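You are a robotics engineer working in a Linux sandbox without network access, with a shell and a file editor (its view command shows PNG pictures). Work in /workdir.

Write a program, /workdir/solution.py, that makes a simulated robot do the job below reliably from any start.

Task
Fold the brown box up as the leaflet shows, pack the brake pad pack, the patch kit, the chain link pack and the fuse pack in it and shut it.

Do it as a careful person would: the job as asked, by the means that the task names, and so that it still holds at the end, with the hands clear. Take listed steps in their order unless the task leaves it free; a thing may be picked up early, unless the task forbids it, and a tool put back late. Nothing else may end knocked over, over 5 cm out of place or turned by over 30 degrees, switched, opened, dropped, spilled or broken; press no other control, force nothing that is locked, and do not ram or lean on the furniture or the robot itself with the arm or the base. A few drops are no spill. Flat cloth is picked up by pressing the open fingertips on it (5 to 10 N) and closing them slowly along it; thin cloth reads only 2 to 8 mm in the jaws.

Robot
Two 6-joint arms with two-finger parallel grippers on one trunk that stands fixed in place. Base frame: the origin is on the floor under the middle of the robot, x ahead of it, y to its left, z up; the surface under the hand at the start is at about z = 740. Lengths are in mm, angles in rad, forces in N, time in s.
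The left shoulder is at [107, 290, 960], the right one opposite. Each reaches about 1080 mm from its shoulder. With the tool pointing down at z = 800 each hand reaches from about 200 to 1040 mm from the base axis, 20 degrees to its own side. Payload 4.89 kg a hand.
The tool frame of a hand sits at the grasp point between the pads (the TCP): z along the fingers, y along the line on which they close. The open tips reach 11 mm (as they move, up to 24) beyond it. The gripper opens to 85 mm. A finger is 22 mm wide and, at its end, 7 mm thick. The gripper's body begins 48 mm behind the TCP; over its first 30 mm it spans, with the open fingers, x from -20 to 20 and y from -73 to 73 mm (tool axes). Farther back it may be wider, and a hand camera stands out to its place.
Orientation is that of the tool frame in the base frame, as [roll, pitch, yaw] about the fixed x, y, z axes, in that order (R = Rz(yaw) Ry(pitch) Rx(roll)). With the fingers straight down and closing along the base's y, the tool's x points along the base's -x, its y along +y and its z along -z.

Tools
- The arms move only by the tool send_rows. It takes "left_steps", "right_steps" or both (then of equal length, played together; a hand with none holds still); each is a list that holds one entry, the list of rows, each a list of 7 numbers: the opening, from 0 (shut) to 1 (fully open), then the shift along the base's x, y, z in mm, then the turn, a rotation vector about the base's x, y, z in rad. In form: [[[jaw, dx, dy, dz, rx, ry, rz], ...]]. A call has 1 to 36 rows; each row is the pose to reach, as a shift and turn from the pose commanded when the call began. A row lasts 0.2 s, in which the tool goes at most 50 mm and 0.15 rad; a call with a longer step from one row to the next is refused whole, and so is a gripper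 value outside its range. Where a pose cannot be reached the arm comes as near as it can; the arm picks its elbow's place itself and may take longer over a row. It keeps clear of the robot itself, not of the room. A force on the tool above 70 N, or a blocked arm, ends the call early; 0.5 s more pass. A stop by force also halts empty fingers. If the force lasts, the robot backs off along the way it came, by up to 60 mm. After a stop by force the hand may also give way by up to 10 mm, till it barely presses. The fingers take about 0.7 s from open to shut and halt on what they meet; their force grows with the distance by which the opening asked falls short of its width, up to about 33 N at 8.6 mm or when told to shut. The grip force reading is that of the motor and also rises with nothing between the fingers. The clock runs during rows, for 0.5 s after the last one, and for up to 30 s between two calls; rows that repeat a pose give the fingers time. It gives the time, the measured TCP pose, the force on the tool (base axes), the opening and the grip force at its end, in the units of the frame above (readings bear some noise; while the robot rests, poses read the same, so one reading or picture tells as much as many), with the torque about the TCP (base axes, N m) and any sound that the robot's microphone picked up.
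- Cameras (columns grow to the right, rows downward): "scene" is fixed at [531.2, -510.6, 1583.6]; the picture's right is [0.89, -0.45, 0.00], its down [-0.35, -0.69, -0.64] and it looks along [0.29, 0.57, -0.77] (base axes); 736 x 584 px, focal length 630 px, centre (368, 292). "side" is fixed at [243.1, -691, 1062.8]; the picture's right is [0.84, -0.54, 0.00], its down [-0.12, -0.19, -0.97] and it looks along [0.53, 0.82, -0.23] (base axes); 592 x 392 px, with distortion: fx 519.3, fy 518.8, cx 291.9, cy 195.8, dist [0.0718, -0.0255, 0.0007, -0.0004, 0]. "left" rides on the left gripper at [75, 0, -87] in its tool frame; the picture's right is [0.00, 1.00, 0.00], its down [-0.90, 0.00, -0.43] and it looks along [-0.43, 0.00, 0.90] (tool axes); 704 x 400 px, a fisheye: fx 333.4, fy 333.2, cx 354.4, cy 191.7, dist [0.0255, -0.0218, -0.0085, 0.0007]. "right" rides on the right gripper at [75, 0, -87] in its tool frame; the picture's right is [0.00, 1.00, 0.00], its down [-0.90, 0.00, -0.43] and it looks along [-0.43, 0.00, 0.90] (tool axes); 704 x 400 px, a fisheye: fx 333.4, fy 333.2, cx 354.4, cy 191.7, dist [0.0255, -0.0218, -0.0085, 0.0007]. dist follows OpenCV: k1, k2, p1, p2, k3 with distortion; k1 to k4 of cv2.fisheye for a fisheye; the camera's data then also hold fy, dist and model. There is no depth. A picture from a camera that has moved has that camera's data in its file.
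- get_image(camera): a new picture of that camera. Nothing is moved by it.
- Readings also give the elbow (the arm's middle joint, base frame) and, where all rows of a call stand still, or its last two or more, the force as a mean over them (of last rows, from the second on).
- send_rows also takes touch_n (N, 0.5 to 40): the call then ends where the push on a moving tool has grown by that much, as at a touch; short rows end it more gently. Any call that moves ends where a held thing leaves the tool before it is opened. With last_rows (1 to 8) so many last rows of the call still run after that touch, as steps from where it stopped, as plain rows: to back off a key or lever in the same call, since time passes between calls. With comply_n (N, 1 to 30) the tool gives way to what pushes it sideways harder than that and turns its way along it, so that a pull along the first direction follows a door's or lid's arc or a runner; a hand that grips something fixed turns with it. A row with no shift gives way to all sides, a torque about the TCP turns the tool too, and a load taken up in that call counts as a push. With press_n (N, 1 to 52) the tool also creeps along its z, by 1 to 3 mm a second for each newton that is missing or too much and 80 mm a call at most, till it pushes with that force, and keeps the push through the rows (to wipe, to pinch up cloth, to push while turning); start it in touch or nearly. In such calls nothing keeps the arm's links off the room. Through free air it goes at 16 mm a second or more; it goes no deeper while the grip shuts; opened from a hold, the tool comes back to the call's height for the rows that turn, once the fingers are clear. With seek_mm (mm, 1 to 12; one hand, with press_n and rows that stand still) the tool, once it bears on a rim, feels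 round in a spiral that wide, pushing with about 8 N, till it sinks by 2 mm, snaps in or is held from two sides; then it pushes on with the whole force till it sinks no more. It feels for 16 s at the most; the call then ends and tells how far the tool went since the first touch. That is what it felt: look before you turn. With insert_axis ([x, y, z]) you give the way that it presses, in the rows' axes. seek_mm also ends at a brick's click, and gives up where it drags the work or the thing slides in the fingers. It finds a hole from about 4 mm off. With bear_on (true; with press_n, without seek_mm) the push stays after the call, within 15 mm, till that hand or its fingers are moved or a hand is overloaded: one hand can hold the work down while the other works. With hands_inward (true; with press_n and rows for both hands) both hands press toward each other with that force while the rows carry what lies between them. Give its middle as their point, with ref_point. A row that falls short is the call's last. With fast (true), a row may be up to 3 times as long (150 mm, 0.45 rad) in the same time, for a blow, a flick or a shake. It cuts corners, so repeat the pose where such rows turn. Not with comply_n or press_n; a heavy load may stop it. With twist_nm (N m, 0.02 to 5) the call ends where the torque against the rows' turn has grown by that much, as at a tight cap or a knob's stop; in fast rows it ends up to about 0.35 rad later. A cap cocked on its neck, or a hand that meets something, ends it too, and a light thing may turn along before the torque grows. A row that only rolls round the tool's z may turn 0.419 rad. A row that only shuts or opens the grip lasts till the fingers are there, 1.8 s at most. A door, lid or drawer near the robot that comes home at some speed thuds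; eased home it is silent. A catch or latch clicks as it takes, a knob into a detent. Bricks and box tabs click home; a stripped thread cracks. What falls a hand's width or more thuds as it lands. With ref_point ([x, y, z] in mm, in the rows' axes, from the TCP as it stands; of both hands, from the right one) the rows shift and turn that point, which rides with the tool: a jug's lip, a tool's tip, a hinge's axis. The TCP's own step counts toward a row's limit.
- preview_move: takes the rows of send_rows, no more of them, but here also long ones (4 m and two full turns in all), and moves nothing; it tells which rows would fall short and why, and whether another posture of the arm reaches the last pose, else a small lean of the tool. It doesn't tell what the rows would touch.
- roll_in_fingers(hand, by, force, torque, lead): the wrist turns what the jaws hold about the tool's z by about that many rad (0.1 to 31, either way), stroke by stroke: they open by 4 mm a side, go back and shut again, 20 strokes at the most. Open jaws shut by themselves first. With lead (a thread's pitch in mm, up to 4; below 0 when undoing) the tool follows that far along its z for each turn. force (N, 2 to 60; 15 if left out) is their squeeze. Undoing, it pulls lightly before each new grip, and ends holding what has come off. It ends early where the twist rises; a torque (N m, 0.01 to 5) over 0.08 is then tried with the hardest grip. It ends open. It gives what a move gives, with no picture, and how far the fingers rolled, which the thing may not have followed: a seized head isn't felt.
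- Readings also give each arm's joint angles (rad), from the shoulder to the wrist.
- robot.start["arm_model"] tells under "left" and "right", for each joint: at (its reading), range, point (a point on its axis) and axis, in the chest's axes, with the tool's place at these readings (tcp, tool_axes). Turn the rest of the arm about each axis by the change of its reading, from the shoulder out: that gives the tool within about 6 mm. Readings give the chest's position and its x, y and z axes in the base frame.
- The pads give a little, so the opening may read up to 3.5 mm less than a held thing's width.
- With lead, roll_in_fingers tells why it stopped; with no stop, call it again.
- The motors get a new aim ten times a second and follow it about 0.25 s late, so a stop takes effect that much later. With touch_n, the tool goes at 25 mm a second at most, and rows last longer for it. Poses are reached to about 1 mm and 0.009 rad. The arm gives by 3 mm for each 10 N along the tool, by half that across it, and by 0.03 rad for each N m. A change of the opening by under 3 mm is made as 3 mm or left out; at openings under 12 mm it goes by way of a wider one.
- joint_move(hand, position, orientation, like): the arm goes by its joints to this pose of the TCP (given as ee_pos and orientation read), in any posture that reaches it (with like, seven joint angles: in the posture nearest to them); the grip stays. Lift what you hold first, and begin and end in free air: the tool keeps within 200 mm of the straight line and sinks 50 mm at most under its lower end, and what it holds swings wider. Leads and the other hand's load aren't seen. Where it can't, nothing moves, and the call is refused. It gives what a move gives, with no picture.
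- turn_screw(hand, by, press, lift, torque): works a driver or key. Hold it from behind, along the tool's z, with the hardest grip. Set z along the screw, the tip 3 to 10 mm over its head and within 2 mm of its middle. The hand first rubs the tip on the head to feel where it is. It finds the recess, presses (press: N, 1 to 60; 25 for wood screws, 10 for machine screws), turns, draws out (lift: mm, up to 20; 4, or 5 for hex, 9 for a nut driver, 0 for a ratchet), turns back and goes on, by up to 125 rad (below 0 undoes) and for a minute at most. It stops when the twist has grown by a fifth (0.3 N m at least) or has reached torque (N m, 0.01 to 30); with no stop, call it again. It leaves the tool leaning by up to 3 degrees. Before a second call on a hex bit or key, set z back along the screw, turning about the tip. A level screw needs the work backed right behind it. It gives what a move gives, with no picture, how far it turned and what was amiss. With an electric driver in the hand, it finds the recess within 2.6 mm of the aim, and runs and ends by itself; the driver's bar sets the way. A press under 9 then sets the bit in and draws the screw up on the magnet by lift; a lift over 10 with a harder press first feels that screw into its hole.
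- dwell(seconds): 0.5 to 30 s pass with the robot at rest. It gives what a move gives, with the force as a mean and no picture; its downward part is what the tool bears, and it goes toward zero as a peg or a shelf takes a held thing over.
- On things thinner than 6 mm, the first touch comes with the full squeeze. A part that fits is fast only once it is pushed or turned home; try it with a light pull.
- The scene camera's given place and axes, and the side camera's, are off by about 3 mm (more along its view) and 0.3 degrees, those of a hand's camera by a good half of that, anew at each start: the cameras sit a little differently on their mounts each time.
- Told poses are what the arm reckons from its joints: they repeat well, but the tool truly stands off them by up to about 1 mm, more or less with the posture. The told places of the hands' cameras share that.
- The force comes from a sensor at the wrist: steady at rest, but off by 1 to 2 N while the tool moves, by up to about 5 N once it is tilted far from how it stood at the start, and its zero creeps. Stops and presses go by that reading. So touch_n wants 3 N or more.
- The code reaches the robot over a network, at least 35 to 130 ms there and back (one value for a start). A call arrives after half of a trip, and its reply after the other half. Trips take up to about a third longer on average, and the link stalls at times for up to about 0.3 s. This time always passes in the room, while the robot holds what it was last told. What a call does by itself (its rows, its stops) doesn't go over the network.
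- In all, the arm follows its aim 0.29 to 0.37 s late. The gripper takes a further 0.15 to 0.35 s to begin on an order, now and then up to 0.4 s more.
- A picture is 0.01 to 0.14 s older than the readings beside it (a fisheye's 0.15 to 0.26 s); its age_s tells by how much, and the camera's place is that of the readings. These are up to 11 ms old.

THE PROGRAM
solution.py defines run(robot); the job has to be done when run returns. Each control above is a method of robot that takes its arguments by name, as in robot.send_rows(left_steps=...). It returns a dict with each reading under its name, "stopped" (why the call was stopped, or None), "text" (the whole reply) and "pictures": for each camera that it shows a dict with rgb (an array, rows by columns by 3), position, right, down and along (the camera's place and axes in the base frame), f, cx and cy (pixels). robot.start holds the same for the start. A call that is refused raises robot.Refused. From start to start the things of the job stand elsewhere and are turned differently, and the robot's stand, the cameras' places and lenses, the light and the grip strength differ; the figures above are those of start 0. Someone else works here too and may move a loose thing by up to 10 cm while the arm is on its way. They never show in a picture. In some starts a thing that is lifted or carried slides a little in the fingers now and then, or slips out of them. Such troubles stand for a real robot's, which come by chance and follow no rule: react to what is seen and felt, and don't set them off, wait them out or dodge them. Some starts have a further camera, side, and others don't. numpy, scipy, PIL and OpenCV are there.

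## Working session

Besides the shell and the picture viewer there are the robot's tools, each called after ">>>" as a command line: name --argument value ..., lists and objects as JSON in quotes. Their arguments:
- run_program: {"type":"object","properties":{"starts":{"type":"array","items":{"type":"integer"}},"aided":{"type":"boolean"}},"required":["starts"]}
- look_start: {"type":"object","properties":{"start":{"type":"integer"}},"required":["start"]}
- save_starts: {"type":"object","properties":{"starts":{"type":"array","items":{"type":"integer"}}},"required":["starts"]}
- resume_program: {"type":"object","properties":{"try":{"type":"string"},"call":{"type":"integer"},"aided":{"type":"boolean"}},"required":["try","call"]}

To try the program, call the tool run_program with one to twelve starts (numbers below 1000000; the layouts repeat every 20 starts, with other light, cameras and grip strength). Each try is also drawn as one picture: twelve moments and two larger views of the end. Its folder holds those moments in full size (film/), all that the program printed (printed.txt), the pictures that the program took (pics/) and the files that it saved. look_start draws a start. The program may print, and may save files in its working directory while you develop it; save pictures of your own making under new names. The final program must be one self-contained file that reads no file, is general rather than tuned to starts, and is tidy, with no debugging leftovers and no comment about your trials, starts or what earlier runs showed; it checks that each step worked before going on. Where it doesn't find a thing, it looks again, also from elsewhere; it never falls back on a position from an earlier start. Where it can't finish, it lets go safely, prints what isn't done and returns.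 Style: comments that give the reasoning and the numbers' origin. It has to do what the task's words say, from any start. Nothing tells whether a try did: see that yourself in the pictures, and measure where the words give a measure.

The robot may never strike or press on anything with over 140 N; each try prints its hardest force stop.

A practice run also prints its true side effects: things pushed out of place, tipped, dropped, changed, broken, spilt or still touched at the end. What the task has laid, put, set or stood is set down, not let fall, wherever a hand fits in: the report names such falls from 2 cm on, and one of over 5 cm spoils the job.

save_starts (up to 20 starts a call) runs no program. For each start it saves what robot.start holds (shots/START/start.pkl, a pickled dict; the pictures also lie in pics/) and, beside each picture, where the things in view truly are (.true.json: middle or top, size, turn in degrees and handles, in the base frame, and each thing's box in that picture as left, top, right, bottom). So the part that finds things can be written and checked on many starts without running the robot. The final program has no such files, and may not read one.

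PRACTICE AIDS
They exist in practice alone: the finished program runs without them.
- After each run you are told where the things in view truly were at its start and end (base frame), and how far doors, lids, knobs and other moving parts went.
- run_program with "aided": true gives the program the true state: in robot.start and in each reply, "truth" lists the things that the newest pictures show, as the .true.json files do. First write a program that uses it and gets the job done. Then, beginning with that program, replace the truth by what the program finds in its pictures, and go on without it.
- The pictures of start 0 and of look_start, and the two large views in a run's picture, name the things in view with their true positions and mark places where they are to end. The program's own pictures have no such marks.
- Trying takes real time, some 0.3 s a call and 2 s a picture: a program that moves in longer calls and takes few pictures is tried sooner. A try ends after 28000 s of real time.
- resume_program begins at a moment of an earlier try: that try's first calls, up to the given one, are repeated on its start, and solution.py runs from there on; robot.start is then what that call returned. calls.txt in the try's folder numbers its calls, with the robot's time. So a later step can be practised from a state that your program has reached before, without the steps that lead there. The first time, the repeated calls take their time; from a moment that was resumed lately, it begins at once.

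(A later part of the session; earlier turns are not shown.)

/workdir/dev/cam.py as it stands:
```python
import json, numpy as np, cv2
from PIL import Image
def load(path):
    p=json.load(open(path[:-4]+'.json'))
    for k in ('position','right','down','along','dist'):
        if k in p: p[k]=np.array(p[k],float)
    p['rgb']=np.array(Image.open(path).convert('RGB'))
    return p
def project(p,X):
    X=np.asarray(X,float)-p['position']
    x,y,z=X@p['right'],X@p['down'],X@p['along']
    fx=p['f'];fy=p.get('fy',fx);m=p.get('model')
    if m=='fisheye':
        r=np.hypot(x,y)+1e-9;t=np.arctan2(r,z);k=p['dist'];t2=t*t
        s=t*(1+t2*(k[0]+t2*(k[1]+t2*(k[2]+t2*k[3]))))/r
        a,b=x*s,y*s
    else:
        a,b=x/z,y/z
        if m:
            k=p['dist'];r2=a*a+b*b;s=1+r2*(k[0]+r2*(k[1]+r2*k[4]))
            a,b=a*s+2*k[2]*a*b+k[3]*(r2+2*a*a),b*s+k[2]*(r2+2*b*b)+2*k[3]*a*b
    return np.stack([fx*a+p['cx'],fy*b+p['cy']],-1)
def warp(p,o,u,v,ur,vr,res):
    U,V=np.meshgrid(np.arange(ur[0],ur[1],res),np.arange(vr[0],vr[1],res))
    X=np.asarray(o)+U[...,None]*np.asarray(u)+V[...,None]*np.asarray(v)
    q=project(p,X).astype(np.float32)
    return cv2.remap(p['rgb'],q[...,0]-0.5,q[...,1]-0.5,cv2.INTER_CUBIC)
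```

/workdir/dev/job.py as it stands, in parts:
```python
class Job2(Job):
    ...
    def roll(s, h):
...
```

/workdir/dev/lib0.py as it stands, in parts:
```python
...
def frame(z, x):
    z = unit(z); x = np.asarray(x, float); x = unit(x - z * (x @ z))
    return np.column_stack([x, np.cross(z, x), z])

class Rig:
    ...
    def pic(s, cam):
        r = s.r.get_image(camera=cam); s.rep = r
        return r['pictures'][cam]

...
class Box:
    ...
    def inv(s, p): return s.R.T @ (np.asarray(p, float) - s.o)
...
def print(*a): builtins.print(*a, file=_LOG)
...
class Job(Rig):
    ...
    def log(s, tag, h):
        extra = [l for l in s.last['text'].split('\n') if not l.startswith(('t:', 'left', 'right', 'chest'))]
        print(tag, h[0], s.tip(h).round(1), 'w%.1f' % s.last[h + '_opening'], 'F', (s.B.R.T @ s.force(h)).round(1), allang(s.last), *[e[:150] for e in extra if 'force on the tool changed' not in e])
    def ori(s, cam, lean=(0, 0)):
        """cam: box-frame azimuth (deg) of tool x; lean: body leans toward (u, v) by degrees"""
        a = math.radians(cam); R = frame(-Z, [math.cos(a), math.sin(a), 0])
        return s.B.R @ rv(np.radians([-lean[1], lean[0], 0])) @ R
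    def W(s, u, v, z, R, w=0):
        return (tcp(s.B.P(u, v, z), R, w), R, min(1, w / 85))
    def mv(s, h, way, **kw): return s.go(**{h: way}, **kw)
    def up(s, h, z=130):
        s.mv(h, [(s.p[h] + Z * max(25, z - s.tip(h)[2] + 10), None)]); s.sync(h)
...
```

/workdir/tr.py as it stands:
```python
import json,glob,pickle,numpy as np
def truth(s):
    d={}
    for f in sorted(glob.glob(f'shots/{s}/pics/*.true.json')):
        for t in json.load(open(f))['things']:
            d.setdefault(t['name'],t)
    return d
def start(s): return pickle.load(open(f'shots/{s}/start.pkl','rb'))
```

View /workdir/v/b.png

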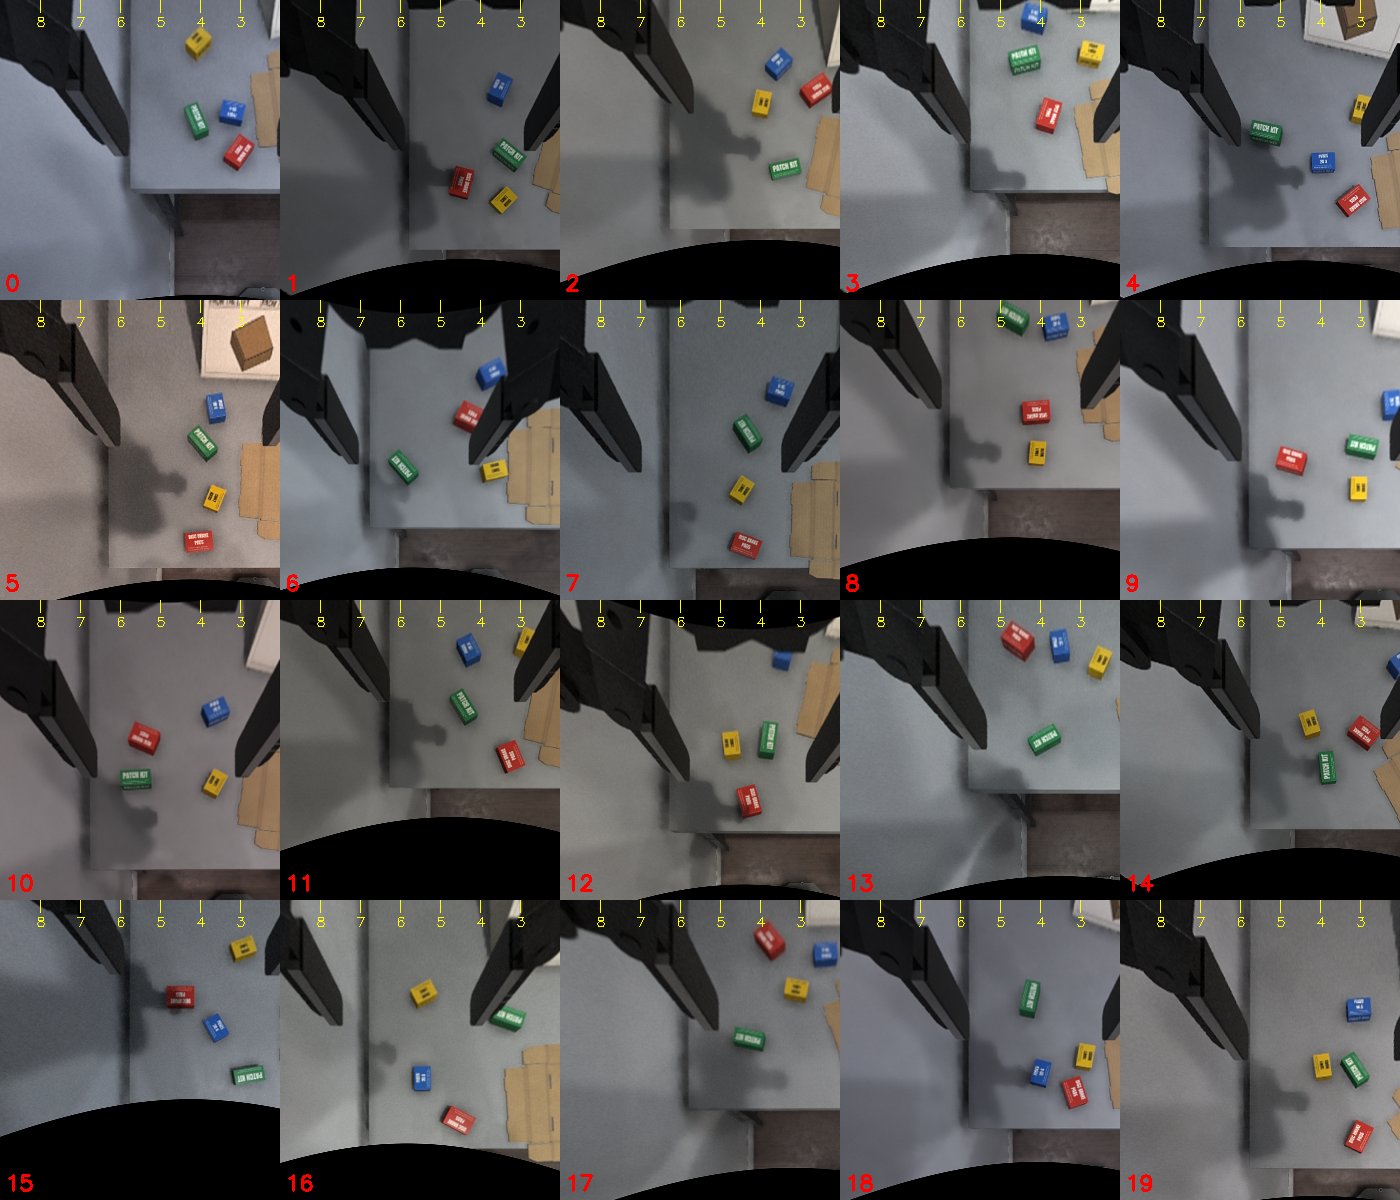

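```bash
cd /workdir && cat > dev/e9.py <<'EOF'
def run(robot):
    g = Job2(robot)
    g.B = Box((0, 0), 0.0)
    # right hand looks horizontally at the left gripper
    a = math.radians(25.5)
    Rr = frame([0, math.cos(a), math.sin(a)], [0, -math.sin(a), math.cos(a)])
    Rr = frame([0, math.cos(a), -math.sin(a)], [0, -math.sin(a), -math.cos(a)])
    g.mv('right', [(np.array([560, -100, 1000.]), g.ori(-90))])
    Rr = frame([0, math.cos(a), math.sin(a)], [0, -math.sin(a), math.cos(a)])
    g.mv('right', [(np.array([560, -20, 1020.]), Rr)], turn=.1)
    for cam, w in ((90, 85), (90, 50), (90, 10), (180, 50)):
        g.mv('left', [(np.array([560, 130, 1030.]), g.ori(cam), w / 85)] + [(None, None)] * 5); p = g.pic('right')
        print(cam, w, g.last['left_ee_pos'], g.last['left_orientation'], g.last['left_opening'], p['position'], p['along'])
    g.mv('right', [(np.array([560, -150, 1050.]), g.ori(-90))], turn=.1)
    R = g.ori(180, (0, -70))
    g.mv('left', [(np.array([600, 400, 950.]), R, 0)], turn=.1)
    g.mv('left', [(np.array([600, 520, 950.]), R, 0)])
    g.mv('left', [(np.array([600, 680, 950.]), R, 0)], touch_n=3, step=5); g.log('wall', 'left')
    g.mv('left', [(np.array([600, 400, 950.]), R, 0)])
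    g.mv('left', [g.W(590, 400, 150, g.ori(180), 85)] + [(None, None)] * 3); g.pic('scene'); g.pic('side')
    g.mv('left', [g.W(590, 500, 150, g.ori(180), 85)], touch_n=5, step=4); g.log('arm', 'left'); print(g.last['left_joint angles'])
    g.pic('scene'); g.pic('side')
EOF
cat dev/lib0.py dev/job.py dev/e9.py > solution.py
```

```text
(no output)
```

>>> run_program --starts '[9]' --aided true

```text
start 9: the program ran to its end; ended at 47 s after 21 calls; force stops 0; side effects: none; picture: runs/024_start9/film.png
truly, at the start (base frame, mm): brown box middle [571.0, 4.0, 741.0], turned 151.0 degrees; brake pad pack middle [590.0, 470.0, 750.0], turned -106.0 degrees; brown box inside top [571.0, 3.0, 743.0], turned 151.0 degrees; patch kit middle [624.0, 299.0, 750.0], turned 78.0 degrees; chain link pack middle [522.0, 309.0, 749.0], turned 179.0 degrees; fuse pack middle [726.0, 228.0, 749.0], turned -175.0 degrees; brown box back wall middle [518.0, -94.0, 741.0], turned to -0.0 degrees (shut 90.0, open 0.0); brown box left side middle [678.0, -54.0, 741.0], turned to 0.0 degrees (shut 90.0, open 0.0); brown box right side middle [465.0, 62.0, 741.0], turned to 0.0 degrees (shut 90.0, open 0.0); brown box left back ear middle [625.0, -151.0, 741.0], turned to 0.0 degrees (shut 90.0, open 0.0); brown box front wall middle [625.0, 102.0, 741.0], turned to -0.0 degrees (shut 90.0, open 0.0); brown box right back ear middle [412.0, -35.0, 741.0], turned to 0.0 degrees (shut 90.0, open 0.0); brown box wall top middle [638.0, 126.0, 741.0], turned to -0.0 degrees (shut 90.0, open 0.0); brown box left front ear middle [731.0, 45.0, 741.0], turned to -0.0 degrees (shut 90.0, open 0.0); brown box lid middle [468.0, -187.0, 741.0], turned to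 0.0 degrees (shut 90.0, open 0.0); brown box right front ear middle [519.0, 161.0, 741.0], turned to -0.0 degrees (shut 90.0, open 0.0)
truly, at the end (base frame, mm): brown box middle [571.0, 4.0, 741.0], turned 151.0 degrees; brake pad pack middle [590.0, 470.0, 750.0], turned -106.0 degrees; brown box inside top [571.0, 3.0, 743.0], turned 151.0 degrees; patch kit middle [624.0, 299.0, 750.0], turned 78.0 degrees; chain link pack middle [522.0, 309.0, 749.0], turned 179.0 degrees; fuse pack middle [726.0, 228.0, 749.0], turned -175.0 degrees; brown box left back ear middle [625.0, -151.0, 741.0], turned to 0.0 degrees (shut 90.0, open 0.0); brown box left lid wing middle [564.0, -243.0, 741.0], turned to 0.0 degrees (shut 90.0, open 0.0); brown box back wall middle [518.0, -94.0, 741.0], turned to -0.0 degrees (shut 90.0, open 0.0); brown box lid middle [468.0, -187.0, 741.0], turned to 0.0 degrees (shut 90.0, open 0.0); brown box right front ear middle [519.0, 161.0, 741.0], turned to -0.0 degrees (shut 90.0, open 0.0); brown box inner wall middle [651.0, 150.0, 741.0], turned to -0.0 degrees (shut 90.0, open 0.0); brown box left side middle [678.0, -54.0, 741.0], turned to 0.0 degrees (shut 90.0, open 0.0); brown box lid flap middle [419.0, -276.0, 741.0], turned to 0.0 degrees (shut 90.0, open 0.0); brown box wall top middle [638.0, 126.0, 741.0], turned to -0.0 degrees (shut 90.0, open 0.0); brown box right lid wing middle [369.0, -137.0, 741.0], turned to 0.0 degrees (shut 90.0, open 0.0)
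truly, parts that move: brown box back wall turns from 90 (shut) to 0 (open) degrees: -0 at the start, -0 to -0 on the way, -0 at the end; brown box left side turns from 90 (shut) to 0 (open) degrees: 0 at the start, 0 to 0 on the way, 0 at the end; brown box right side turns from 90 (shut) to 0 (open) degrees: 0 at the start, 0 to 0 on the way, 0 at the end; brown box left back ear turns from 90 (shut) to 0 (open) degrees: 0 at the start, 0 to 0 on the way, 0 at the end; brown box front wall turns from 90 (shut) to 0 (open) degrees: -0 at the start, -0 to -0 on the way, -0 at the end; brown box right back ear turns from 90 (shut) to 0 (open) degrees: 0 at the start, 0 to 0 on the way, 0 at the end; brown box wall top turns from 90 (shut) to 0 (open) degrees: -0 at the start, -0 to -0 on the way, -0 at the end; brown box left front ear turns from 90 (shut) to 0 (open) degrees: -0 at the start, -0 to -0 on the way, -0 at the end
```

```bash
cd /workdir && ./lg 260; cat > dev/prof.py <<'EOF'
import sys,glob; sys.path[:0]=['.','dev']
from cam import *
fs=sorted(glob.glob('runs/024_start9/pics/*right.png'))[1:]
tiles=[]
for f in fs:
    p=load(f)
    im=warp(p,[560,130,1030],[1,0,0],[0,0,-1],(-110,110),(-110,40),0.3).astype(float)
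    im=(255*(im/255)**0.55).astype(np.uint8).copy()
    for k in range(-100,101,20):
        x=int((k+110)/.3); cv2.line(im,(x,0),(x,499),(255,255,0) if k else (255,0,0),1); cv2.putText(im,str(k),(x+2,490),0,.4,(255,0,0),1)
    for k in range(-100,41,20):
        y=int((k+110)/.3); cv2.line(im,(0,y),(733,y),(255,255,0) if k else (255,0,0),1); cv2.putText(im,str(k),(2,y-2),0,.4,(255,0,0),1)
    tiles.append(im)
Image.fromarray(np.vstack([np.hstack(tiles[:2]),np.hstack(tiles[2:4])])).save('v/b.png')
EOF
python3 dev/prof.py
```

```text
90 85 [559.7, 129.8, 1029.8] [-3.14, -0.002, 1.571] 85.2 [ 536.9 -144.4 1054.3] [ 0.3739  0.9177 -0.1338]
90 50 [559.7, 129.8, 1029.9] [-3.14, -0.002, 1.571] 50.3 [ 536.9 -144.5 1054.3] [ 0.374   0.9177 -0.1338]
90 10 [559.7, 129.8, 1029.9] [-3.14, -0.002, 1.571] 10.4 [ 536.9 -144.5 1054.3] [ 0.374   0.9177 -0.1338]
180 50 [559.8, 129.7, 1030.0] [-3.14, 0.0, -3.14] 50.3 [ 536.9 -144.5 1054.3] [ 0.374   0.9177 -0.1338]
wall l [599.7 599.1 201.8] w0.0 F [-0.9 -0.8  0.7]  |571 4 741 y-29 t0
STOP stopped in row 17 (left hand): the arm was blocked (forearm on something outside); the commanded pose is now the measured one
arm l [589.5 440.2 149.3] w84.8 F [-0.3  0.1 -0.1]  |571 4 741 y-29 t0 the left forearm leant on something, up to 78 N hardest press of base, trunk or arm so far: 76 N stops so far: 1 stopped in row 17 (left hand): the arm was blocked (forearm on something out
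[-0.29, 0.23, 0.0, 1.97, 2.197, 1.578, -0.305]
```

View /workdir/v/b.png

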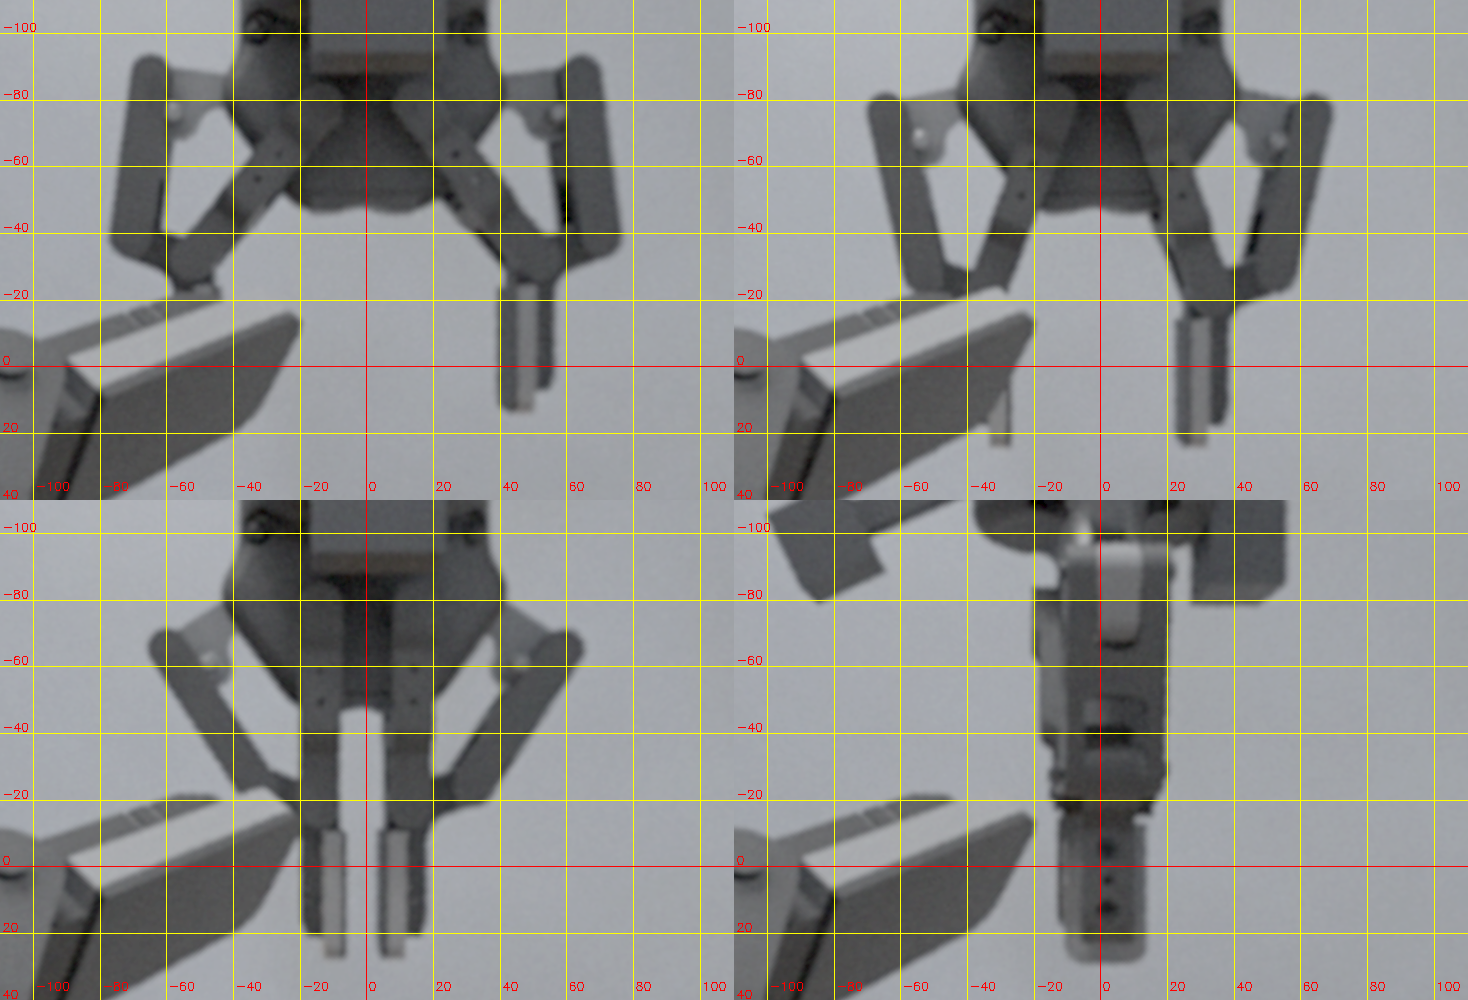

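```bash
cd /workdir
mkdir -p src && cat > src/a_model.py <<'EOF'
"""Fold a mailer box up from its flat blank, pack four packs in it and shut it.

The blank is light and slides under 0.3 N, so one hand pins it to the table while the other folds.
The hand cameras measure the box anew after every pinning and check every fold.

Lengths are in mm, angles in degrees, forces in N. The box's frame has its origin on the table under
the middle of the box's floor: u points to the far side wall, v to the front wall (the left hand's
end, with the lid at the right hand's end) and z up.
"""
import math
import re
from collections import namedtuple

import cv2
import numpy as np
from scipy.optimize import least_squares
from scipy.spatial.transform import Rotation

UP = np.array([0.0, 0.0, 1.0])


class Trouble(Exception):
    """A step did not go as expected."""


def require(condition, complaint):
    if not condition:
        raise Trouble(complaint)


def turned(rotation_vector):
    """Rotation matrix for a rotation vector given in degrees."""
    return cv2.Rodrigues(np.radians(np.asarray(rotation_vector, float)))[0]


def heading(angle):
    return np.array([math.cos(math.radians(angle)), math.sin(math.radians(angle))])


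def wrapped(angle, period=360):
    return (angle + period / 2) % period - period / 2


def along_outline(corners, spacing):
    """Points about `spacing` apart round a closed outline, and the outline's direction at each."""
    points, directions = [], []
    for a, b in zip(corners, np.roll(corners, -1, axis=0)):
        length = np.linalg.norm(b - a)
        count = max(1, round(length / spacing))
        points += [a + (b - a) * (i + 0.5) / count for i in range(count)]
        directions += [(b - a) / length] * count
    return np.array(points), np.array(directions)


# ------------------------------------------------------------------------------------------------
# The things. Their sizes were measured on pictures of them.
# ------------------------------------------------------------------------------------------------

CARD = 3.0          # thickness; the creases lie at half of it
WALL_HEIGHT = 51.0
HALF_U, HALF_V = 96.5, 86.5     # the floor, from its middle to the creases

# A panel turns up about the crease through `hinge`; flat, it extends `length` from there along `out`.
Panel = namedtuple('Panel', 'parent hinge out length outline')


def cut_blank():
    """The blank's panels, parents first, with their outlines as they lie flat."""
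    panels = {}

    def add(name, parent, hinge, out, outline):
        hinge, out, outline = (np.array(x, float) for x in (hinge, out, outline))
        panels[name] = Panel(parent, hinge, out, ((outline - hinge) @ out).max(), outline)

    def mirrored(half):
        return half + [(-u, v) for u, v in reversed(half)]

    add('floor', None, (0, 0), (0, 1), mirrored([(HALF_U, -HALF_V), (HALF_U, HALF_V)]))
    add('front wall', 'floor', (0, HALF_V), (0, 1), mirrored([(HALF_U, HALF_V), (HALF_U, 136)]))
    add('wall top', 'front wall', (0, 136), (0, 1), mirrored([(93.5, 136), (93.5, 142)]))
    add('inner wall', 'wall top', (0, 142), (0, 1), mirrored([(93.5, 142), (90.5, 190)]))
    add('back wall', 'floor', (0, -HALF_V), (0, -1), mirrored([(HALF_U, -HALF_V), (HALF_U, -135.7)]))
    add('lid', 'back wall', (0, -135.7), (0, -1), mirrored([(92, -135.7), (92, -298.7)]))
    add('flap', 'lid', (0, -298.7), (0, -1), mirrored([(87, -298.7), (76, -339)]))
    for which, sign in (('near', -1), ('far', 1)):
        def sided(outline):
            return [(sign * u, v) for u, v in outline]

        side = f'{which} side'
        add(side, 'floor', (sign * HALF_U, 0), (sign, 0),
            sided([(HALF_U, -83.3), (145.5, -83.3), (145.5, 83.3), (HALF_U, 83.3)]))
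        add(f'{which} back ear', side, (sign * 121, -83.3), (0, -1),
            sided([(99.2, -83.3), (143.5, -83.3), (143.5, -122), (134, -138.7), (99.2, -138.7)]))
        add(f'{which} front ear', side, (sign * 121, 83.3), (0, 1),
            sided([(99.2, 83.3), (143.5, 83.3), (143.5, 123), (134, 142), (99.2, 142)]))
        add(f'{which} wing', 'lid', (sign * 92, -230), (sign, 0),
            sided([(92, -142), (104, -145.3), (115, -154), (133, -186), (133, -275.5), (92, -291.5)]))
    return panels


PANELS = cut_blank()
RIMS = {name: along_outline(panel.outline, 6) for name, panel in PANELS.items()}

# Length, width and height, and the colour as the least log ratios of one channel to another.
R, G, B = range(3)
PACKS = {
    'brake pad pack': ((66, 46, 20), {(R, G): 0.6, (R, B): 0.6}),
    'patch kit': ((72, 36, 21), {(G, R): 0.4, (G, B): 0.1}),
    'chain link pack': ((54, 38, 18), {(R, B): 1.0, (G, B): 0.8}),
    'fuse pack': ((56, 40, 19), {(B, R): 0.55, (B, G): 0.3}),
}


class Frame:
    """A place on the table: an origin and a turn about the vertical."""

    def __init__(self, origin, yaw):
        self.origin, self.yaw = np.array(origin, float), yaw
        self.axes = turned(UP * yaw)

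    def world(self, points):
        return np.asarray(points, float) @ self.axes.T + self.origin

    def local(self, points):
        return (np.asarray(points, float) - self.origin) @ self.axes


class Box(Frame):
    """Where the box lies and how far each crease is folded."""

    def __init__(self, origin, yaw, folds=()):
        super().__init__(origin, yaw)
        self.folds = {**dict.fromkeys(PANELS, 0.0), **dict(folds)}

    def folded(self, folds):
        return Box(self.origin, self.yaw, {**self.folds, **folds})

    def placements(self):
        """For each panel the turn and shift that take it from the flat blank into the base frame."""
        placed = {None: (self.axes, self.origin + UP * CARD / 2)}
        for name, panel in PANELS.items():
            axes, shift = placed[panel.parent]
            fold = turned(np.array([panel.out[1], -panel.out[0], 0]) * self.folds[name])
            hinge = np.append(panel.hinge, 0)
            placed[name] = (axes @ fold, shift + axes @ (hinge - fold @ hinge))
        del placed[None]
        return placed

    def rims(self):
        """Points round all panels at mid thickness, with the rim's direction and the panel's normal."""
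        parts = [(RIMS[name][0] @ axes[:, :2].T + shift, RIMS[name][1] @ axes[:, :2].T,
                  np.tile(axes[:, 2], (len(RIMS[name][0]), 1)))
                 for name, (axes, shift) in self.placements().items()]
        return [np.concatenate(part) for part in zip(*parts)]


class Pack(Frame):
    """A pack as it rests: the origin under its middle, `size` along its own axes, longest side first."""

    def __init__(self, origin, yaw, size):
        super().__init__(origin, yaw)
        self.size = np.array(size, float)

    def corners(self):
        return self.world([self.size * (x, y, z) for z in (0, 1)
                           for x, y in ((-0.5, -0.5), (0.5, -0.5), (0.5, 0.5), (-0.5, 0.5))])

    def gap_to(self, points):
        """How far the nearest of these points lies outside the pack, seen from above."""
        outside = np.abs(self.local(points)[:, :2]) - self.size[:2] / 2
        return (np.linalg.norm(np.maximum(outside, 0), axis=1) + np.minimum(outside.max(axis=1), 0)).min()
EOF
cat > src/b_vision.py <<'EOF'


# ------------------------------------------------------------------------------------------------
# Seeing
# ------------------------------------------------------------------------------------------------

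CARD_WARMTH = 0.48      # log(red / blue) of the card over the grey table's, in light and shadow alike
DARK = 38               # below this brightness lie the black fingers and the lens's rim
MOUNT_SPREAD = np.array([2, 2, 3, 0.2, 0.2, 0.2])   # how far a hand camera may sit off its told place


def log_colour(picture):
    """The logarithm makes colour ratios independent of shadows; the 6 keeps black from being noise."""
    return np.log(cv2.GaussianBlur(picture['rgb'].astype(np.float32), (0, 0), 0.7) + 6)


def read(image, pixels, outside=0.0):
    """Sample an image at a 2-d array of pixel positions."""
    pixels = (pixels - 0.5).astype(np.float32)
    return cv2.remap(image, pixels[..., 0], pixels[..., 1], cv2.INTER_LINEAR, borderValue=outside)


class Camera:
    """What is learnt about one hand camera: its colour cast and how it sits on its mount."""

    def __init__(self, picture):
        # The commonest near-grey colour of a picture of the table is the table's own.
        colour = log_colour(picture)
        lit = colour[colour.mean(axis=2) > math.log(1.5 * DARK)]
        warmth = lit[:, R] - lit[:, B]
        counts, bins = np.histogram(warmth, np.arange(-0.36, 0.25, 0.03))
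        grey = np.median(lit[np.abs(warmth - bins[counts.argmax()] - 0.015) < 0.03], axis=0)
        self.cast = grey - grey.mean()
        self.mount = np.zeros(6)    # a shift and a turn, in the camera's own axes


class View:
    """One picture of a hand's fisheye camera."""

    def __init__(self, picture, camera):
        self.picture, self.camera = picture, camera
        self.position = np.array(picture['position'], float)
        self.axes = np.array([picture['right'], picture['down'], picture['along']], float)
        self.colour = log_colour(picture) - camera.cast
        self.light = self.colour.mean(axis=2)
        self.lit = (self.light > math.log(DARK + 6)).astype(np.float32)
        warmth = self.colour[..., R] - self.colour[..., B]
        # 1 on card and 0 on the table; the red and the yellow pack are far warmer than card.
        self.card = (np.clip(warmth / CARD_WARMTH, 0, 1) * (warmth < 2 * CARD_WARMTH)).astype(np.float32)

    def project(self, points, mount=None):
        mount = self.camera.mount if mount is None else mount
        seen = ((points - self.position) @ self.axes.T - mount[:3]) @ turned(mount[3:])
        radius = np.hypot(seen[..., 0], seen[..., 1]) + 1e-9
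        angle = np.arctan2(radius, seen[..., 2])
        # The lens's polynomial holds within the picture, which ends at 1.1 rad.
        bent = angle * np.polyval([*self.picture['dist'][::-1], 1], np.minimum(angle, 1.2) ** 2)
        return (seen[..., :2] * (bent / radius)[..., None] * (self.picture['f'], self.picture['fy'])
                + (self.picture['cx'], self.picture['cy']))

    def on_level(self, pixels, z):
        """The points at height z that these pixels show (the lens taken as ideal: a first guess)."""
        bent = (np.asarray(pixels, float) - (self.picture['cx'], self.picture['cy'])) / self.picture['f']
        angle = np.linalg.norm(bent, axis=-1, keepdims=True) + 1e-9
        rays = np.concatenate([bent / angle * np.sin(angle), np.cos(angle)], axis=-1) @ self.axes
        return self.position + rays * (z - self.position[2]) / np.minimum(rays[..., 2:], -0.1)

    def silhouette(self, box):
        mask = np.zeros(self.card.shape, np.float32)
        for name, (axes, shift) in box.placements().items():
            outline = self.project(RIMS[name][0] @ axes[:, :2].T + shift) - 0.5
            cv2.fillPoly(mask, [np.round(outline * 8).astype(np.int32)], 1, shift=3)
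        # The closing covers the slits between the panels.
        return cv2.morphologyEx(mask, cv2.MORPH_CLOSE, np.ones((5, 5), np.uint8))


def table_grid(centre, half_size, cell):
    """Points on the level of `centre`, x along the first index and y along the second."""
    offsets = np.arange(-half_size, half_size + cell / 2, cell)
    x, y = np.meshgrid(offsets, offsets, indexing='ij')
    return np.stack([x, y, 0 * x], axis=-1) + centre


def spot_box(views, guess, shift, turn):
    """Coarse search within `shift` and `turn` of a guess: card inside the outline, none round it."""
    cell, size = 5, 400     # the blank reaches 350 from the box's origin
    turns = np.arange(-turn, turn + 1, 3)
    scores = 0
    for view in views:
        pixels = view.project(table_grid(guess.origin, size + shift, cell))
        seen = read((view.card - 0.5) * view.lit, pixels)
        # The box as it would cover the table from this camera.
        shape = np.zeros((2 * size // cell + 1,) * 2, np.float32)
        for name, (axes, offset) in guess.placements().items():
            corners = PANELS[name].outline @ axes[:, :2].T + offset - view.position
            corners *= (guess.origin[2] - view.position[2]) / np.minimum(corners[:, 2:], -20)
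            cells = (corners + view.position - guess.origin + size)[:, 1::-1] / cell
            cv2.fillPoly(shape, [np.round(cells * 8).astype(np.int32)], 1, shift=3)
        template = 3 * shape - 2 * cv2.dilate(shape, np.ones((9, 9), np.uint8))
        middle = (size / cell, size / cell)
        scores = scores + np.array([cv2.matchTemplate(
            seen, cv2.warpAffine(template, cv2.getRotationMatrix2D(middle, float(angle), 1), shape.shape),
            cv2.TM_CCORR) for angle in turns])
    k, i, j = np.unravel_index(scores.argmax(), scores.shape)
    return Box(guess.origin + (i * cell - shift, j * cell - shift, 0), wrapped(guess.yaw + turns[k]), guess.folds)


# The rim points `index` on the panel faces `face` were seen at `pixels`, with these outward normals.
Marks = namedtuple('Marks', 'index face pixels normals expected')


def find_marks(view, box, search):
    """Where the card gives way to the table, within `search` pixels of the box's expected outline."""
    points, directions, faces = box.rims()
    pixels = view.project(points)
    normals = (view.project(points + directions) - pixels)[:, ::-1] * (1, -1)
    normals /= np.linalg.norm(normals, axis=1, keepdims=True) + 1e-9
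    probes = pixels[:, None] + normals[:, None] * np.array([-3, 3, -7, 7])[:, None]
    covered = read(view.silhouette(box), probes, outside=0.5)
    outward = np.where(covered[:, 0] > covered[:, 1], 1, -1)
    on_outline = ((np.abs(covered[:, 0] - covered[:, 1]) > 0.9) & (covered[:, 2:].min(axis=1) == 0)
                  & (read(view.lit, probes).min(axis=1) > 0.5))
    index = np.flatnonzero(on_outline)
    if not len(index):
        return Marks(index, np.zeros(0), np.zeros((0, 2)), np.zeros((0, 2)), 0)
    normals = normals[index] * outward[index, None]
    # Of the card's two faces, the outline follows the one that lies farther out in the picture.
    half = (view.project(points[index] + faces[index] * CARD / 2) - pixels[index])
    face = np.sign((half * normals).sum(axis=1))
    pixels = pixels[index] + half * face[:, None]

    offsets = np.arange(-search - 3, search + 3.1, 0.5)
    line = pixels[:, None] + normals[:, None] * offsets[:, None]
    card, lit = read(view.card, line, outside=0.5), read(view.lit, line)
    # A crossing of the half level counts if there is card 3 px inside it and bare table 3 px outside.
    before, after = card[:, 6:-7], card[:, 7:-6]
    crossing = ((before >= 0.5) & (after < 0.5) & (card[:, :-13] > 0.7) & (card[:, 13:] < 0.3)
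                & (lit[:, 13:] > 0.9))
    found = offsets[6:-7] + 0.5 * (before - 0.5) / np.maximum(before - after, 1e-6)
    nearest = np.where(crossing, np.abs(found), np.inf).argmin(axis=1)
    rows = np.flatnonzero(crossing.any(axis=1))
    pixels = pixels[rows] + normals[rows] * found[rows, nearest[rows], None]
    return Marks(index[rows], face[rows], pixels, normals[rows], len(index))


# `spread` is the uncertainty of the box's place, `share` the part of the outline found where expected.
Fit = namedtuple('Fit', 'box mounts matched share spread')


def fit_box(views, guess, loose, level=False, cameras=()):
    """Fit the box's outline to the pictures.

    loose: the folds to fit, each with how far it may be off the guess.
    level: also fit the table's height.
    cameras: also fit how these sit on their mounts.
    """
    spreads = np.concatenate([[50, 50, 30 if level else 1e-3, 20], list(loose.values()),
                              *[MOUNT_SPREAD] * len(cameras)])

    def unpack(scaled):
        x = scaled * spreads
        folds = {name: guess.folds[name] + change for name, change in zip(loose, x[4:])}
        mounts = dict(zip(cameras, x[4 + len(loose):].reshape(-1, 6)))
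        return Box(guess.origin + x[:3], guess.yaw + x[3], {**guess.folds, **folds}), mounts

    def misses(scaled):
        box, mounts = unpack(scaled)
        points, _, faces = box.rims()
        return np.concatenate([
            ((view.project(points[m.index] + faces[m.index] * m.face[:, None] * CARD / 2,
                           mounts.get(view.camera)) - m.pixels) * m.normals).sum(axis=1)
            for view, m in zip(views, marks)])

    scaled = np.zeros(len(spreads))
    for search in (14, 8, 4, 3):
        marks = [find_marks(view, unpack(scaled)[0], search) for view in views]
        miss = misses(scaled)
        slopes = np.array([(misses(scaled + 1e-4 * unit) - miss) / 1e-4 for unit in np.eye(len(scaled))]).T
        change = np.zeros(len(scaled))
        for _ in range(6):
            # Cauchy weights mute stray marks. Neighbouring marks share their errors, so four count as one.
            weights = 0.25 / (1 + ((miss + slopes @ change) / (search / 4)) ** 2)
            information = slopes.T @ (slopes * weights[:, None]) + np.eye(len(scaled))
            change = -np.linalg.solve(information, slopes.T @ (weights * miss) + scaled)
        scaled = scaled + change
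    matched = int((np.abs(misses(scaled)) < 1.5).sum())
    x, y, _, yaw = np.sqrt(np.diag(np.linalg.inv(information)))[:4] * spreads[:4]
    return Fit(*unpack(scaled), matched, matched / max(1, sum(m.expected for m in marks)),
               max(x, y, math.radians(yaw) * HALF_U))


def find_pack(view, name, level):
    """The pack resting at about that level, and how badly (px) it fits the picture; (None, inf) if unseen."""
    (length, width, height), ratios = PACKS[name]
    mask = np.all([view.colour[..., a] - view.colour[..., b] > least for (a, b), least in ratios.items()], axis=0)
    mask = cv2.morphologyEx(mask.astype(np.uint8), cv2.MORPH_OPEN, np.ones((2, 2), np.uint8), anchor=(0, 0))
    # The print on a pack cuts its colour into pieces, which the closing joins again.
    count, labels = cv2.connectedComponents(cv2.morphologyEx(mask, cv2.MORPH_CLOSE, np.ones((7, 7), np.uint8)))
    directions = np.array([heading(angle) for angle in range(0, 360, 10)]).T
    best = None, math.inf
    for label in range(1, count):
        pixels = np.argwhere(labels == label)[:, ::-1] + 0.5
        middle = view.on_level(pixels.mean(axis=0), level + height / 2)
        area = len(pixels) * (np.linalg.norm(middle - view.position) / view.picture['f']) ** 2
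        if not 0.25 < area / (length * width) < 2.5:
            continue
        extent = (pixels @ directions).max(axis=0) + 0.5
        # A pack that has fallen may rest on its side or its end; that is believed only on a better fit.
        for size, doubt in (((length, width, height), 0), ((length, height, width), 0.7), ((width, height, length), 0.7)):
            def misses(x):
                return (view.project(Pack((x[0], x[1], level), x[2], size).corners()) @ directions).max(axis=0) - extent

            for yaw in (0, 60, 120):
                fit = least_squares(misses, (middle[0], middle[1], yaw), loss='soft_l1', max_nfev=20)
                error = math.sqrt(np.mean(fit.fun ** 2)) + doubt
                if error < best[1]:
                    best = Pack((fit.x[0], fit.x[1], level), fit.x[2], size), error
    return best


def find_table_edge(views, axis, positions, span, level):
    """Which of `positions` on this base axis has the longest straight drop in brightness over `span`.

    The positions run outward. Beyond the table's front edge lies the dark floor, beyond its left edge
    the shaded gap to the wall. Shadows and things make only short or slanting steps.
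    """
    outward, across = np.meshgrid(positions, span, indexing='ij')
    grid = np.stack([outward, across][::1 if axis == 0 else -1] + [0 * across + level], axis=-1)
    drops = []
    for view in views:
        pixels = view.project(grid)
        light, card = read(view.light, pixels, outside=np.nan), read(view.card, pixels)
        on_table = (read(view.lit, pixels) > 0.9) & (card < 0.4)
        drops.append(np.where(on_table[:-4], np.nan_to_num(np.clip(light[:-4] - light[4:], -0.12, 0.12)), 0))
    score = np.hstack(drops).mean(axis=1)
    return positions[score.argmax() + 2], score.max()
EOF
cat > dev/vt.py <<'EOF'
import sys,time; sys.path[:0]=['.','dev']
from tr import truth
from cam import load
exec(open('src/a_model.py').read()+open('src/b_vision.py').read())
from PIL import Image
np.set_printoptions(suppress=True,precision=1,linewidth=200)
EDGE=[525,375,425,525,375,325,430,330,525,375,325,525,425,525,430,480,375,480,425,325]
WALL=[600,600,650,600,700,650,700,650,650,600,700,650,650,600,600,600,700,600,600,600]
def draw(view,box,packs=()):
    im=(255*(view.picture['rgb']/255.)**.75).astype(np.uint8).copy()
    for n,(a,s) in box.placements().items():
        cv2.polylines(im,[np.round((view.project(RIMS[n][0]@a[:,:2].T+s)-.5)*8).astype(np.int32)],True,(0,200,255),1,cv2.LINE_AA,3)
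    m=find_marks(view,box,3)
    for p in m.pixels: cv2.circle(im,tuple((p-.5).round().astype(int).tolist()),1,(255,0,0),-1)
    for p in packs:
        cv2.polylines(im,[cv2.convexHull(np.round((view.project(p.corners())-.5)*8).astype(np.int32))],True,(255,0,255),1,cv2.LINE_AA,3)
    return im
def tile(ims,cols,out='v/b.png',scale=1):
    ims=[cv2.resize(i,None,fx=scale,fy=scale,interpolation=cv2.INTER_AREA) for i in ims]
    ims+= [0*ims[0]]*(-len(ims)%cols)
    Image.fromarray(np.vstack([np.hstack(ims[i:i+cols]) for i in range(0,len(ims),cols)])).save(out)
if __name__=='__main__':
  for s in range(20):
    T=truth(s); b=T['brown box']; t0=time.time()
    ps=[load(f'shots/{s}/pics/000_{c}.png') for c in ('left','right')]
    vs=[View(p,Camera(p)) for p in ps]
    g=spot_box(vs,Box((650,50,740),0),400,180); t1=time.time()
    f=fit_box(vs,g,{},level=True); t2=time.time()
    line='%2d coarse %s %.0f fit %s %.1f n%d sh%.2f sp%.2f |'%(s,(g.origin-b['centre'])[:2],wrapped(g.yaw-b['yaw']-180),f.box.origin-b['centre']+[0,0,1],wrapped(f.box.yaw-b['yaw']-180),f.matched,f.share,f.spread)
    for n in PACKS:
        p,e=min((find_pack(v,n,740) for v in vs),key=lambda x:x[1])
        line+=' -' if p is None else ' %.0f/%.0f/e%.1f%s'%(np.linalg.norm((p.origin-T[n]['centre'])[:2]),wrapped(p.yaw-T[n]['yaw'],180),e,'' if p.size[2]<25 else 'S')
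    ex=find_table_edge(vs,0,np.arange(f.box.origin[0]-60,200,-2.5),np.arange(-400,560,10.),740)
    ey=find_table_edge(vs[:1],1,np.arange(450,900,2.5),np.arange(ex[0],ex[0]+500,10.),740)
    print(line,'edge %.0f (%.3f) left %.0f (%.3f)'%(ex[0]-EDGE[s],ex[1],ey[0]-WALL[s],ey[1]),'t %.1f %.1f %.1f'%(t1-t0,t2-t1,time.time()-t2))
EOF
python3 dev/vt.py; grep -h "STOP" runs/0{11,17,19}_start4/log.txt | cut -c1-200 | sed 's/[0-9.]\+/N/g' | sort | uniq -c
```

```text
 0 coarse [ 0. -4.] -1 fit [-0.5 -1.7  0.7] -0.3 n404 sh0.97 sp0.40 | 3/-2/e1.3 2/6/e1.4 6/12/e2.0 2/-0/e1.1 edge 7 (0.120) left -30 (0.120) t 0.9 0.0 0.5
 1 coarse [-1. -2.] 0 fit [ 1.6 -1.9 -2.9] -0.1 n303 sh0.79 sp0.37 | 3/-0/e1.3 4/2/e1.6 4/-5/e1.9 5/-1/e1.4 edge 5 (0.056) left -28 (0.109) t 0.8 0.0 0.4
 2 coarse [-2. -4.] 0 fit [-0.1 -1.6 -1.8] -0.1 n403 sh0.87 sp0.30 | 3/1/e1.6 3/-4/e2.1 5/-3/e2.3 788/12/e1.1 edge 2 (0.071) left -25 (0.088) t 0.7 0.0 0.5
 3 coarse [4. 0.] -1 fit [ 2.2 -2.5 -2.5] 0.1 n363 sh0.79 sp0.36 | 5/2/e1.7 6/2/e2.1 5/-8/e2.2 6/-4/e1.2 edge 3 (0.088) left -22 (0.118) t 0.7 0.0 0.5
 4 coarse [ 5. -3.] 0 fit [ 2.3 -2.2 -1.9] -0.0 n406 sh0.94 sp0.38 | 3/-2/e1.5 1/-2/e1.5 4/11/e2.4 854/28/e1.0 edge 7 (0.059) left -20 (0.078) t 0.7 0.0 0.5
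 5 coarse [0. 1.] 0 fit [ 0.9 -0.2 -1.7] 0.0 n315 sh0.74 sp0.36 | 1/-0/e1.3 2/6/e2.3 1/-0/e1.8 1/-2/e1.5 edge 3 (0.052) left -18 (0.094) t 0.7 0.0 0.5
 6 coarse [ 3. -1.] 0 fit [-0.6 -0.2 -0.3] -0.2 n345 sh0.81 sp0.38 | 2/1/e1.7 3/-3/e2.4 3/-2/e2.4 1/-4/e1.4 edge 1 (0.081) left -28 (0.106) t 0.7 0.0 0.4
 7 coarse [-1. -1.] 1 fit [-1.6 -1.6  2.4] -0.3 n278 sh0.74 sp0.43 | 3/-1/e1.7 5/-2/e1.5 4/-1/e2.1 7/1/e1.4 edge 2 (0.020) left -28 (0.118) t 0.7 0.0 0.5
 8 coarse [-1.  0.] 0 fit [-0.2 -1.2  0.4] -0.1 n355 sh0.87 sp0.49 | 2/-4/e1.1 4/-4/e1.7 3/0/e2.1 5/5/e1.6 edge 6 (0.111) left -20 (0.115) t 0.8 0.0 0.5
 9 coarse [-1. -4.] 2 fit [ 1.1 -0.6 -0.6] 0.5 n367 sh0.91 sp0.38 | 1/-4/e1.8 2/2/e2.0 3/-3/e2.4 2/4/e1.7 edge 10 (0.055) left -25 (0.120) t 0.8 0.0 0.5
10 coarse [ 1. -2.] 1 fit [-1.2 -2.4  0.1] 0.2 n357 sh0.90 sp0.37 | 4/-2/e1.4 1/1/e1.9 1/-3/e2.4 3/-4/e1.4 edge 8 (0.047) left -28 (0.096) t 0.7 0.0 0.6
11 coarse [ 3. -1.] -1 fit [ 1.2 -1.2 -2.7] 0.2 n323 sh0.75 sp0.39 | 5/-0/e1.8 7/6/e1.8 5/-7/e4.7 8/7/e1.4 edge 11 (0.086) left -28 (0.117) t 0.7 0.0 0.6
12 coarse [-4.  1.] 0 fit [-2.3 -2.4  3.5] -0.2 n269 sh0.63 sp0.30 | 6/-1/e1.9 5/0/e1.3 8/1/e1.9 1/0/e1.1 edge -3 (0.046) left -22 (0.087) t 0.8 0.0 0.5
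13 coarse [2. 1.] -1 fit [ 3.4 -0.4 -1.2] -0.0 n315 sh0.71 sp0.40 | 1/-8/e1.5 2/1/e1.4 2/1/e2.2 2/-1/e1.4 edge 6 (0.108) left -18 (0.084) t 0.7 0.0 0.5
14 coarse [-1.  0.] -1 fit [-1.5 -1.2 -0.5] 0.5 n412 sh0.89 sp0.36 | 3/1/e1.6 2/1/e1.5 2/7/e2.1 3/23/e3.6 edge 2 (0.076) left -30 (0.097) t 0.7 0.0 0.5
15 coarse [-2.  2.] 0 fit [-3.7  1.  -0.4] -0.4 n389 sh0.85 sp0.44 | 4/-4/e1.4 3/-0/e1.3 3/-6/e1.7 3/2/e1.1 edge 1 (0.084) left -28 (0.115) t 0.7 0.0 0.6
16 coarse [ 1. -1.] 0 fit [-0.1 -1.8 -1.8] 0.5 n311 sh0.73 sp0.38 | 4/3/e1.7 6/16/e3.6 6/-1/e2.0 4/-1/e1.5 edge 9 (0.043) left -25 (0.118) t 0.7 0.0 0.5
17 coarse [1. 1.] -1 fit [-0.7  0.   0.5] -0.3 n342 sh0.80 sp0.38 | 1/-4/e1.6 1/-1/e1.7 1/-4/e1.8 1/-2/e1.9 edge 3 (0.110) left -20 (0.078) t 0.7 0.0 0.4
18 coarse [2. 3.] -1 fit [-4.   2.9  3.4] 0.2 n321 sh0.69 sp0.35 | 9/-0/e0.9 8/-1/e1.2 8/1/e1.9 10/1/e1.1 edge 4 (0.076) left -25 (0.115) t 0.7 0.0 0.4
19 coarse [ 1. -4.] 0 fit [ 1.6 -2.2  1.2] 0.2 n359 sh0.80 sp0.41 | 3/1/e1.4 3/-1/e1.6 3/-1/e2.0 4/0/e1.3 edge 6 (0.045) left -28 (0.114) t 0.7 0.0 0.5
      4 STOP stopped in row N (left hand): the force on the tool changed by as much as was asked; the commanded pose now lies on the row's line, as far along as the tool got
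      1 STOP stopped in row N (left hand): the held thing left the tool; the commanded pose is now the measured one
      4 STOP stopped in row N (right hand): the force on the tool changed by as much as was asked; the commanded pose now lies on the row's line, as far along as the tool got
```

```bash
cd /workdir && cat > dev/vp.py <<'EOF'
exec(open('dev/vt.py').read().split("if __name__")[0])
ims=[]
for s in (0,2,6,14,16,18):
    T=truth(s); p=load(f'shots/{s}/pics/000_left.png'); v=View(p,Camera(p))
    for n,(size,ratios) in PACKS.items():
        P=Pack((*T[n]['centre'][:2],740),T[n]['yaw'],size); q=v.project(P.corners()); c=np.clip(q.mean(0).round().astype(int),45,[650,350])
        crop=lambda a: cv2.resize(a[c[1]-40:c[1]+40,c[0]-40:c[0]+40],None,fx=2.4,fy=2.4,interpolation=cv2.INTER_NEAREST)
        im=crop(p['rgb']).copy(); cv2.polylines(im,[cv2.convexHull(((q-c+40)*2.4).astype(np.int32))],True,(255,0,255),1)
        r=np.min([(v.colour[...,a]-v.colour[...,b])/l for (a,b),l in ratios.items()],axis=0)
        m=np.dstack([np.clip(r*100,0,255),np.clip(r*100,0,255),(r>1)*255]).astype(np.uint8)
        ims+=[im,crop(m)]
tile(ims,8)
EOF
python3 dev/vp.py
```

```text
(no output)
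```

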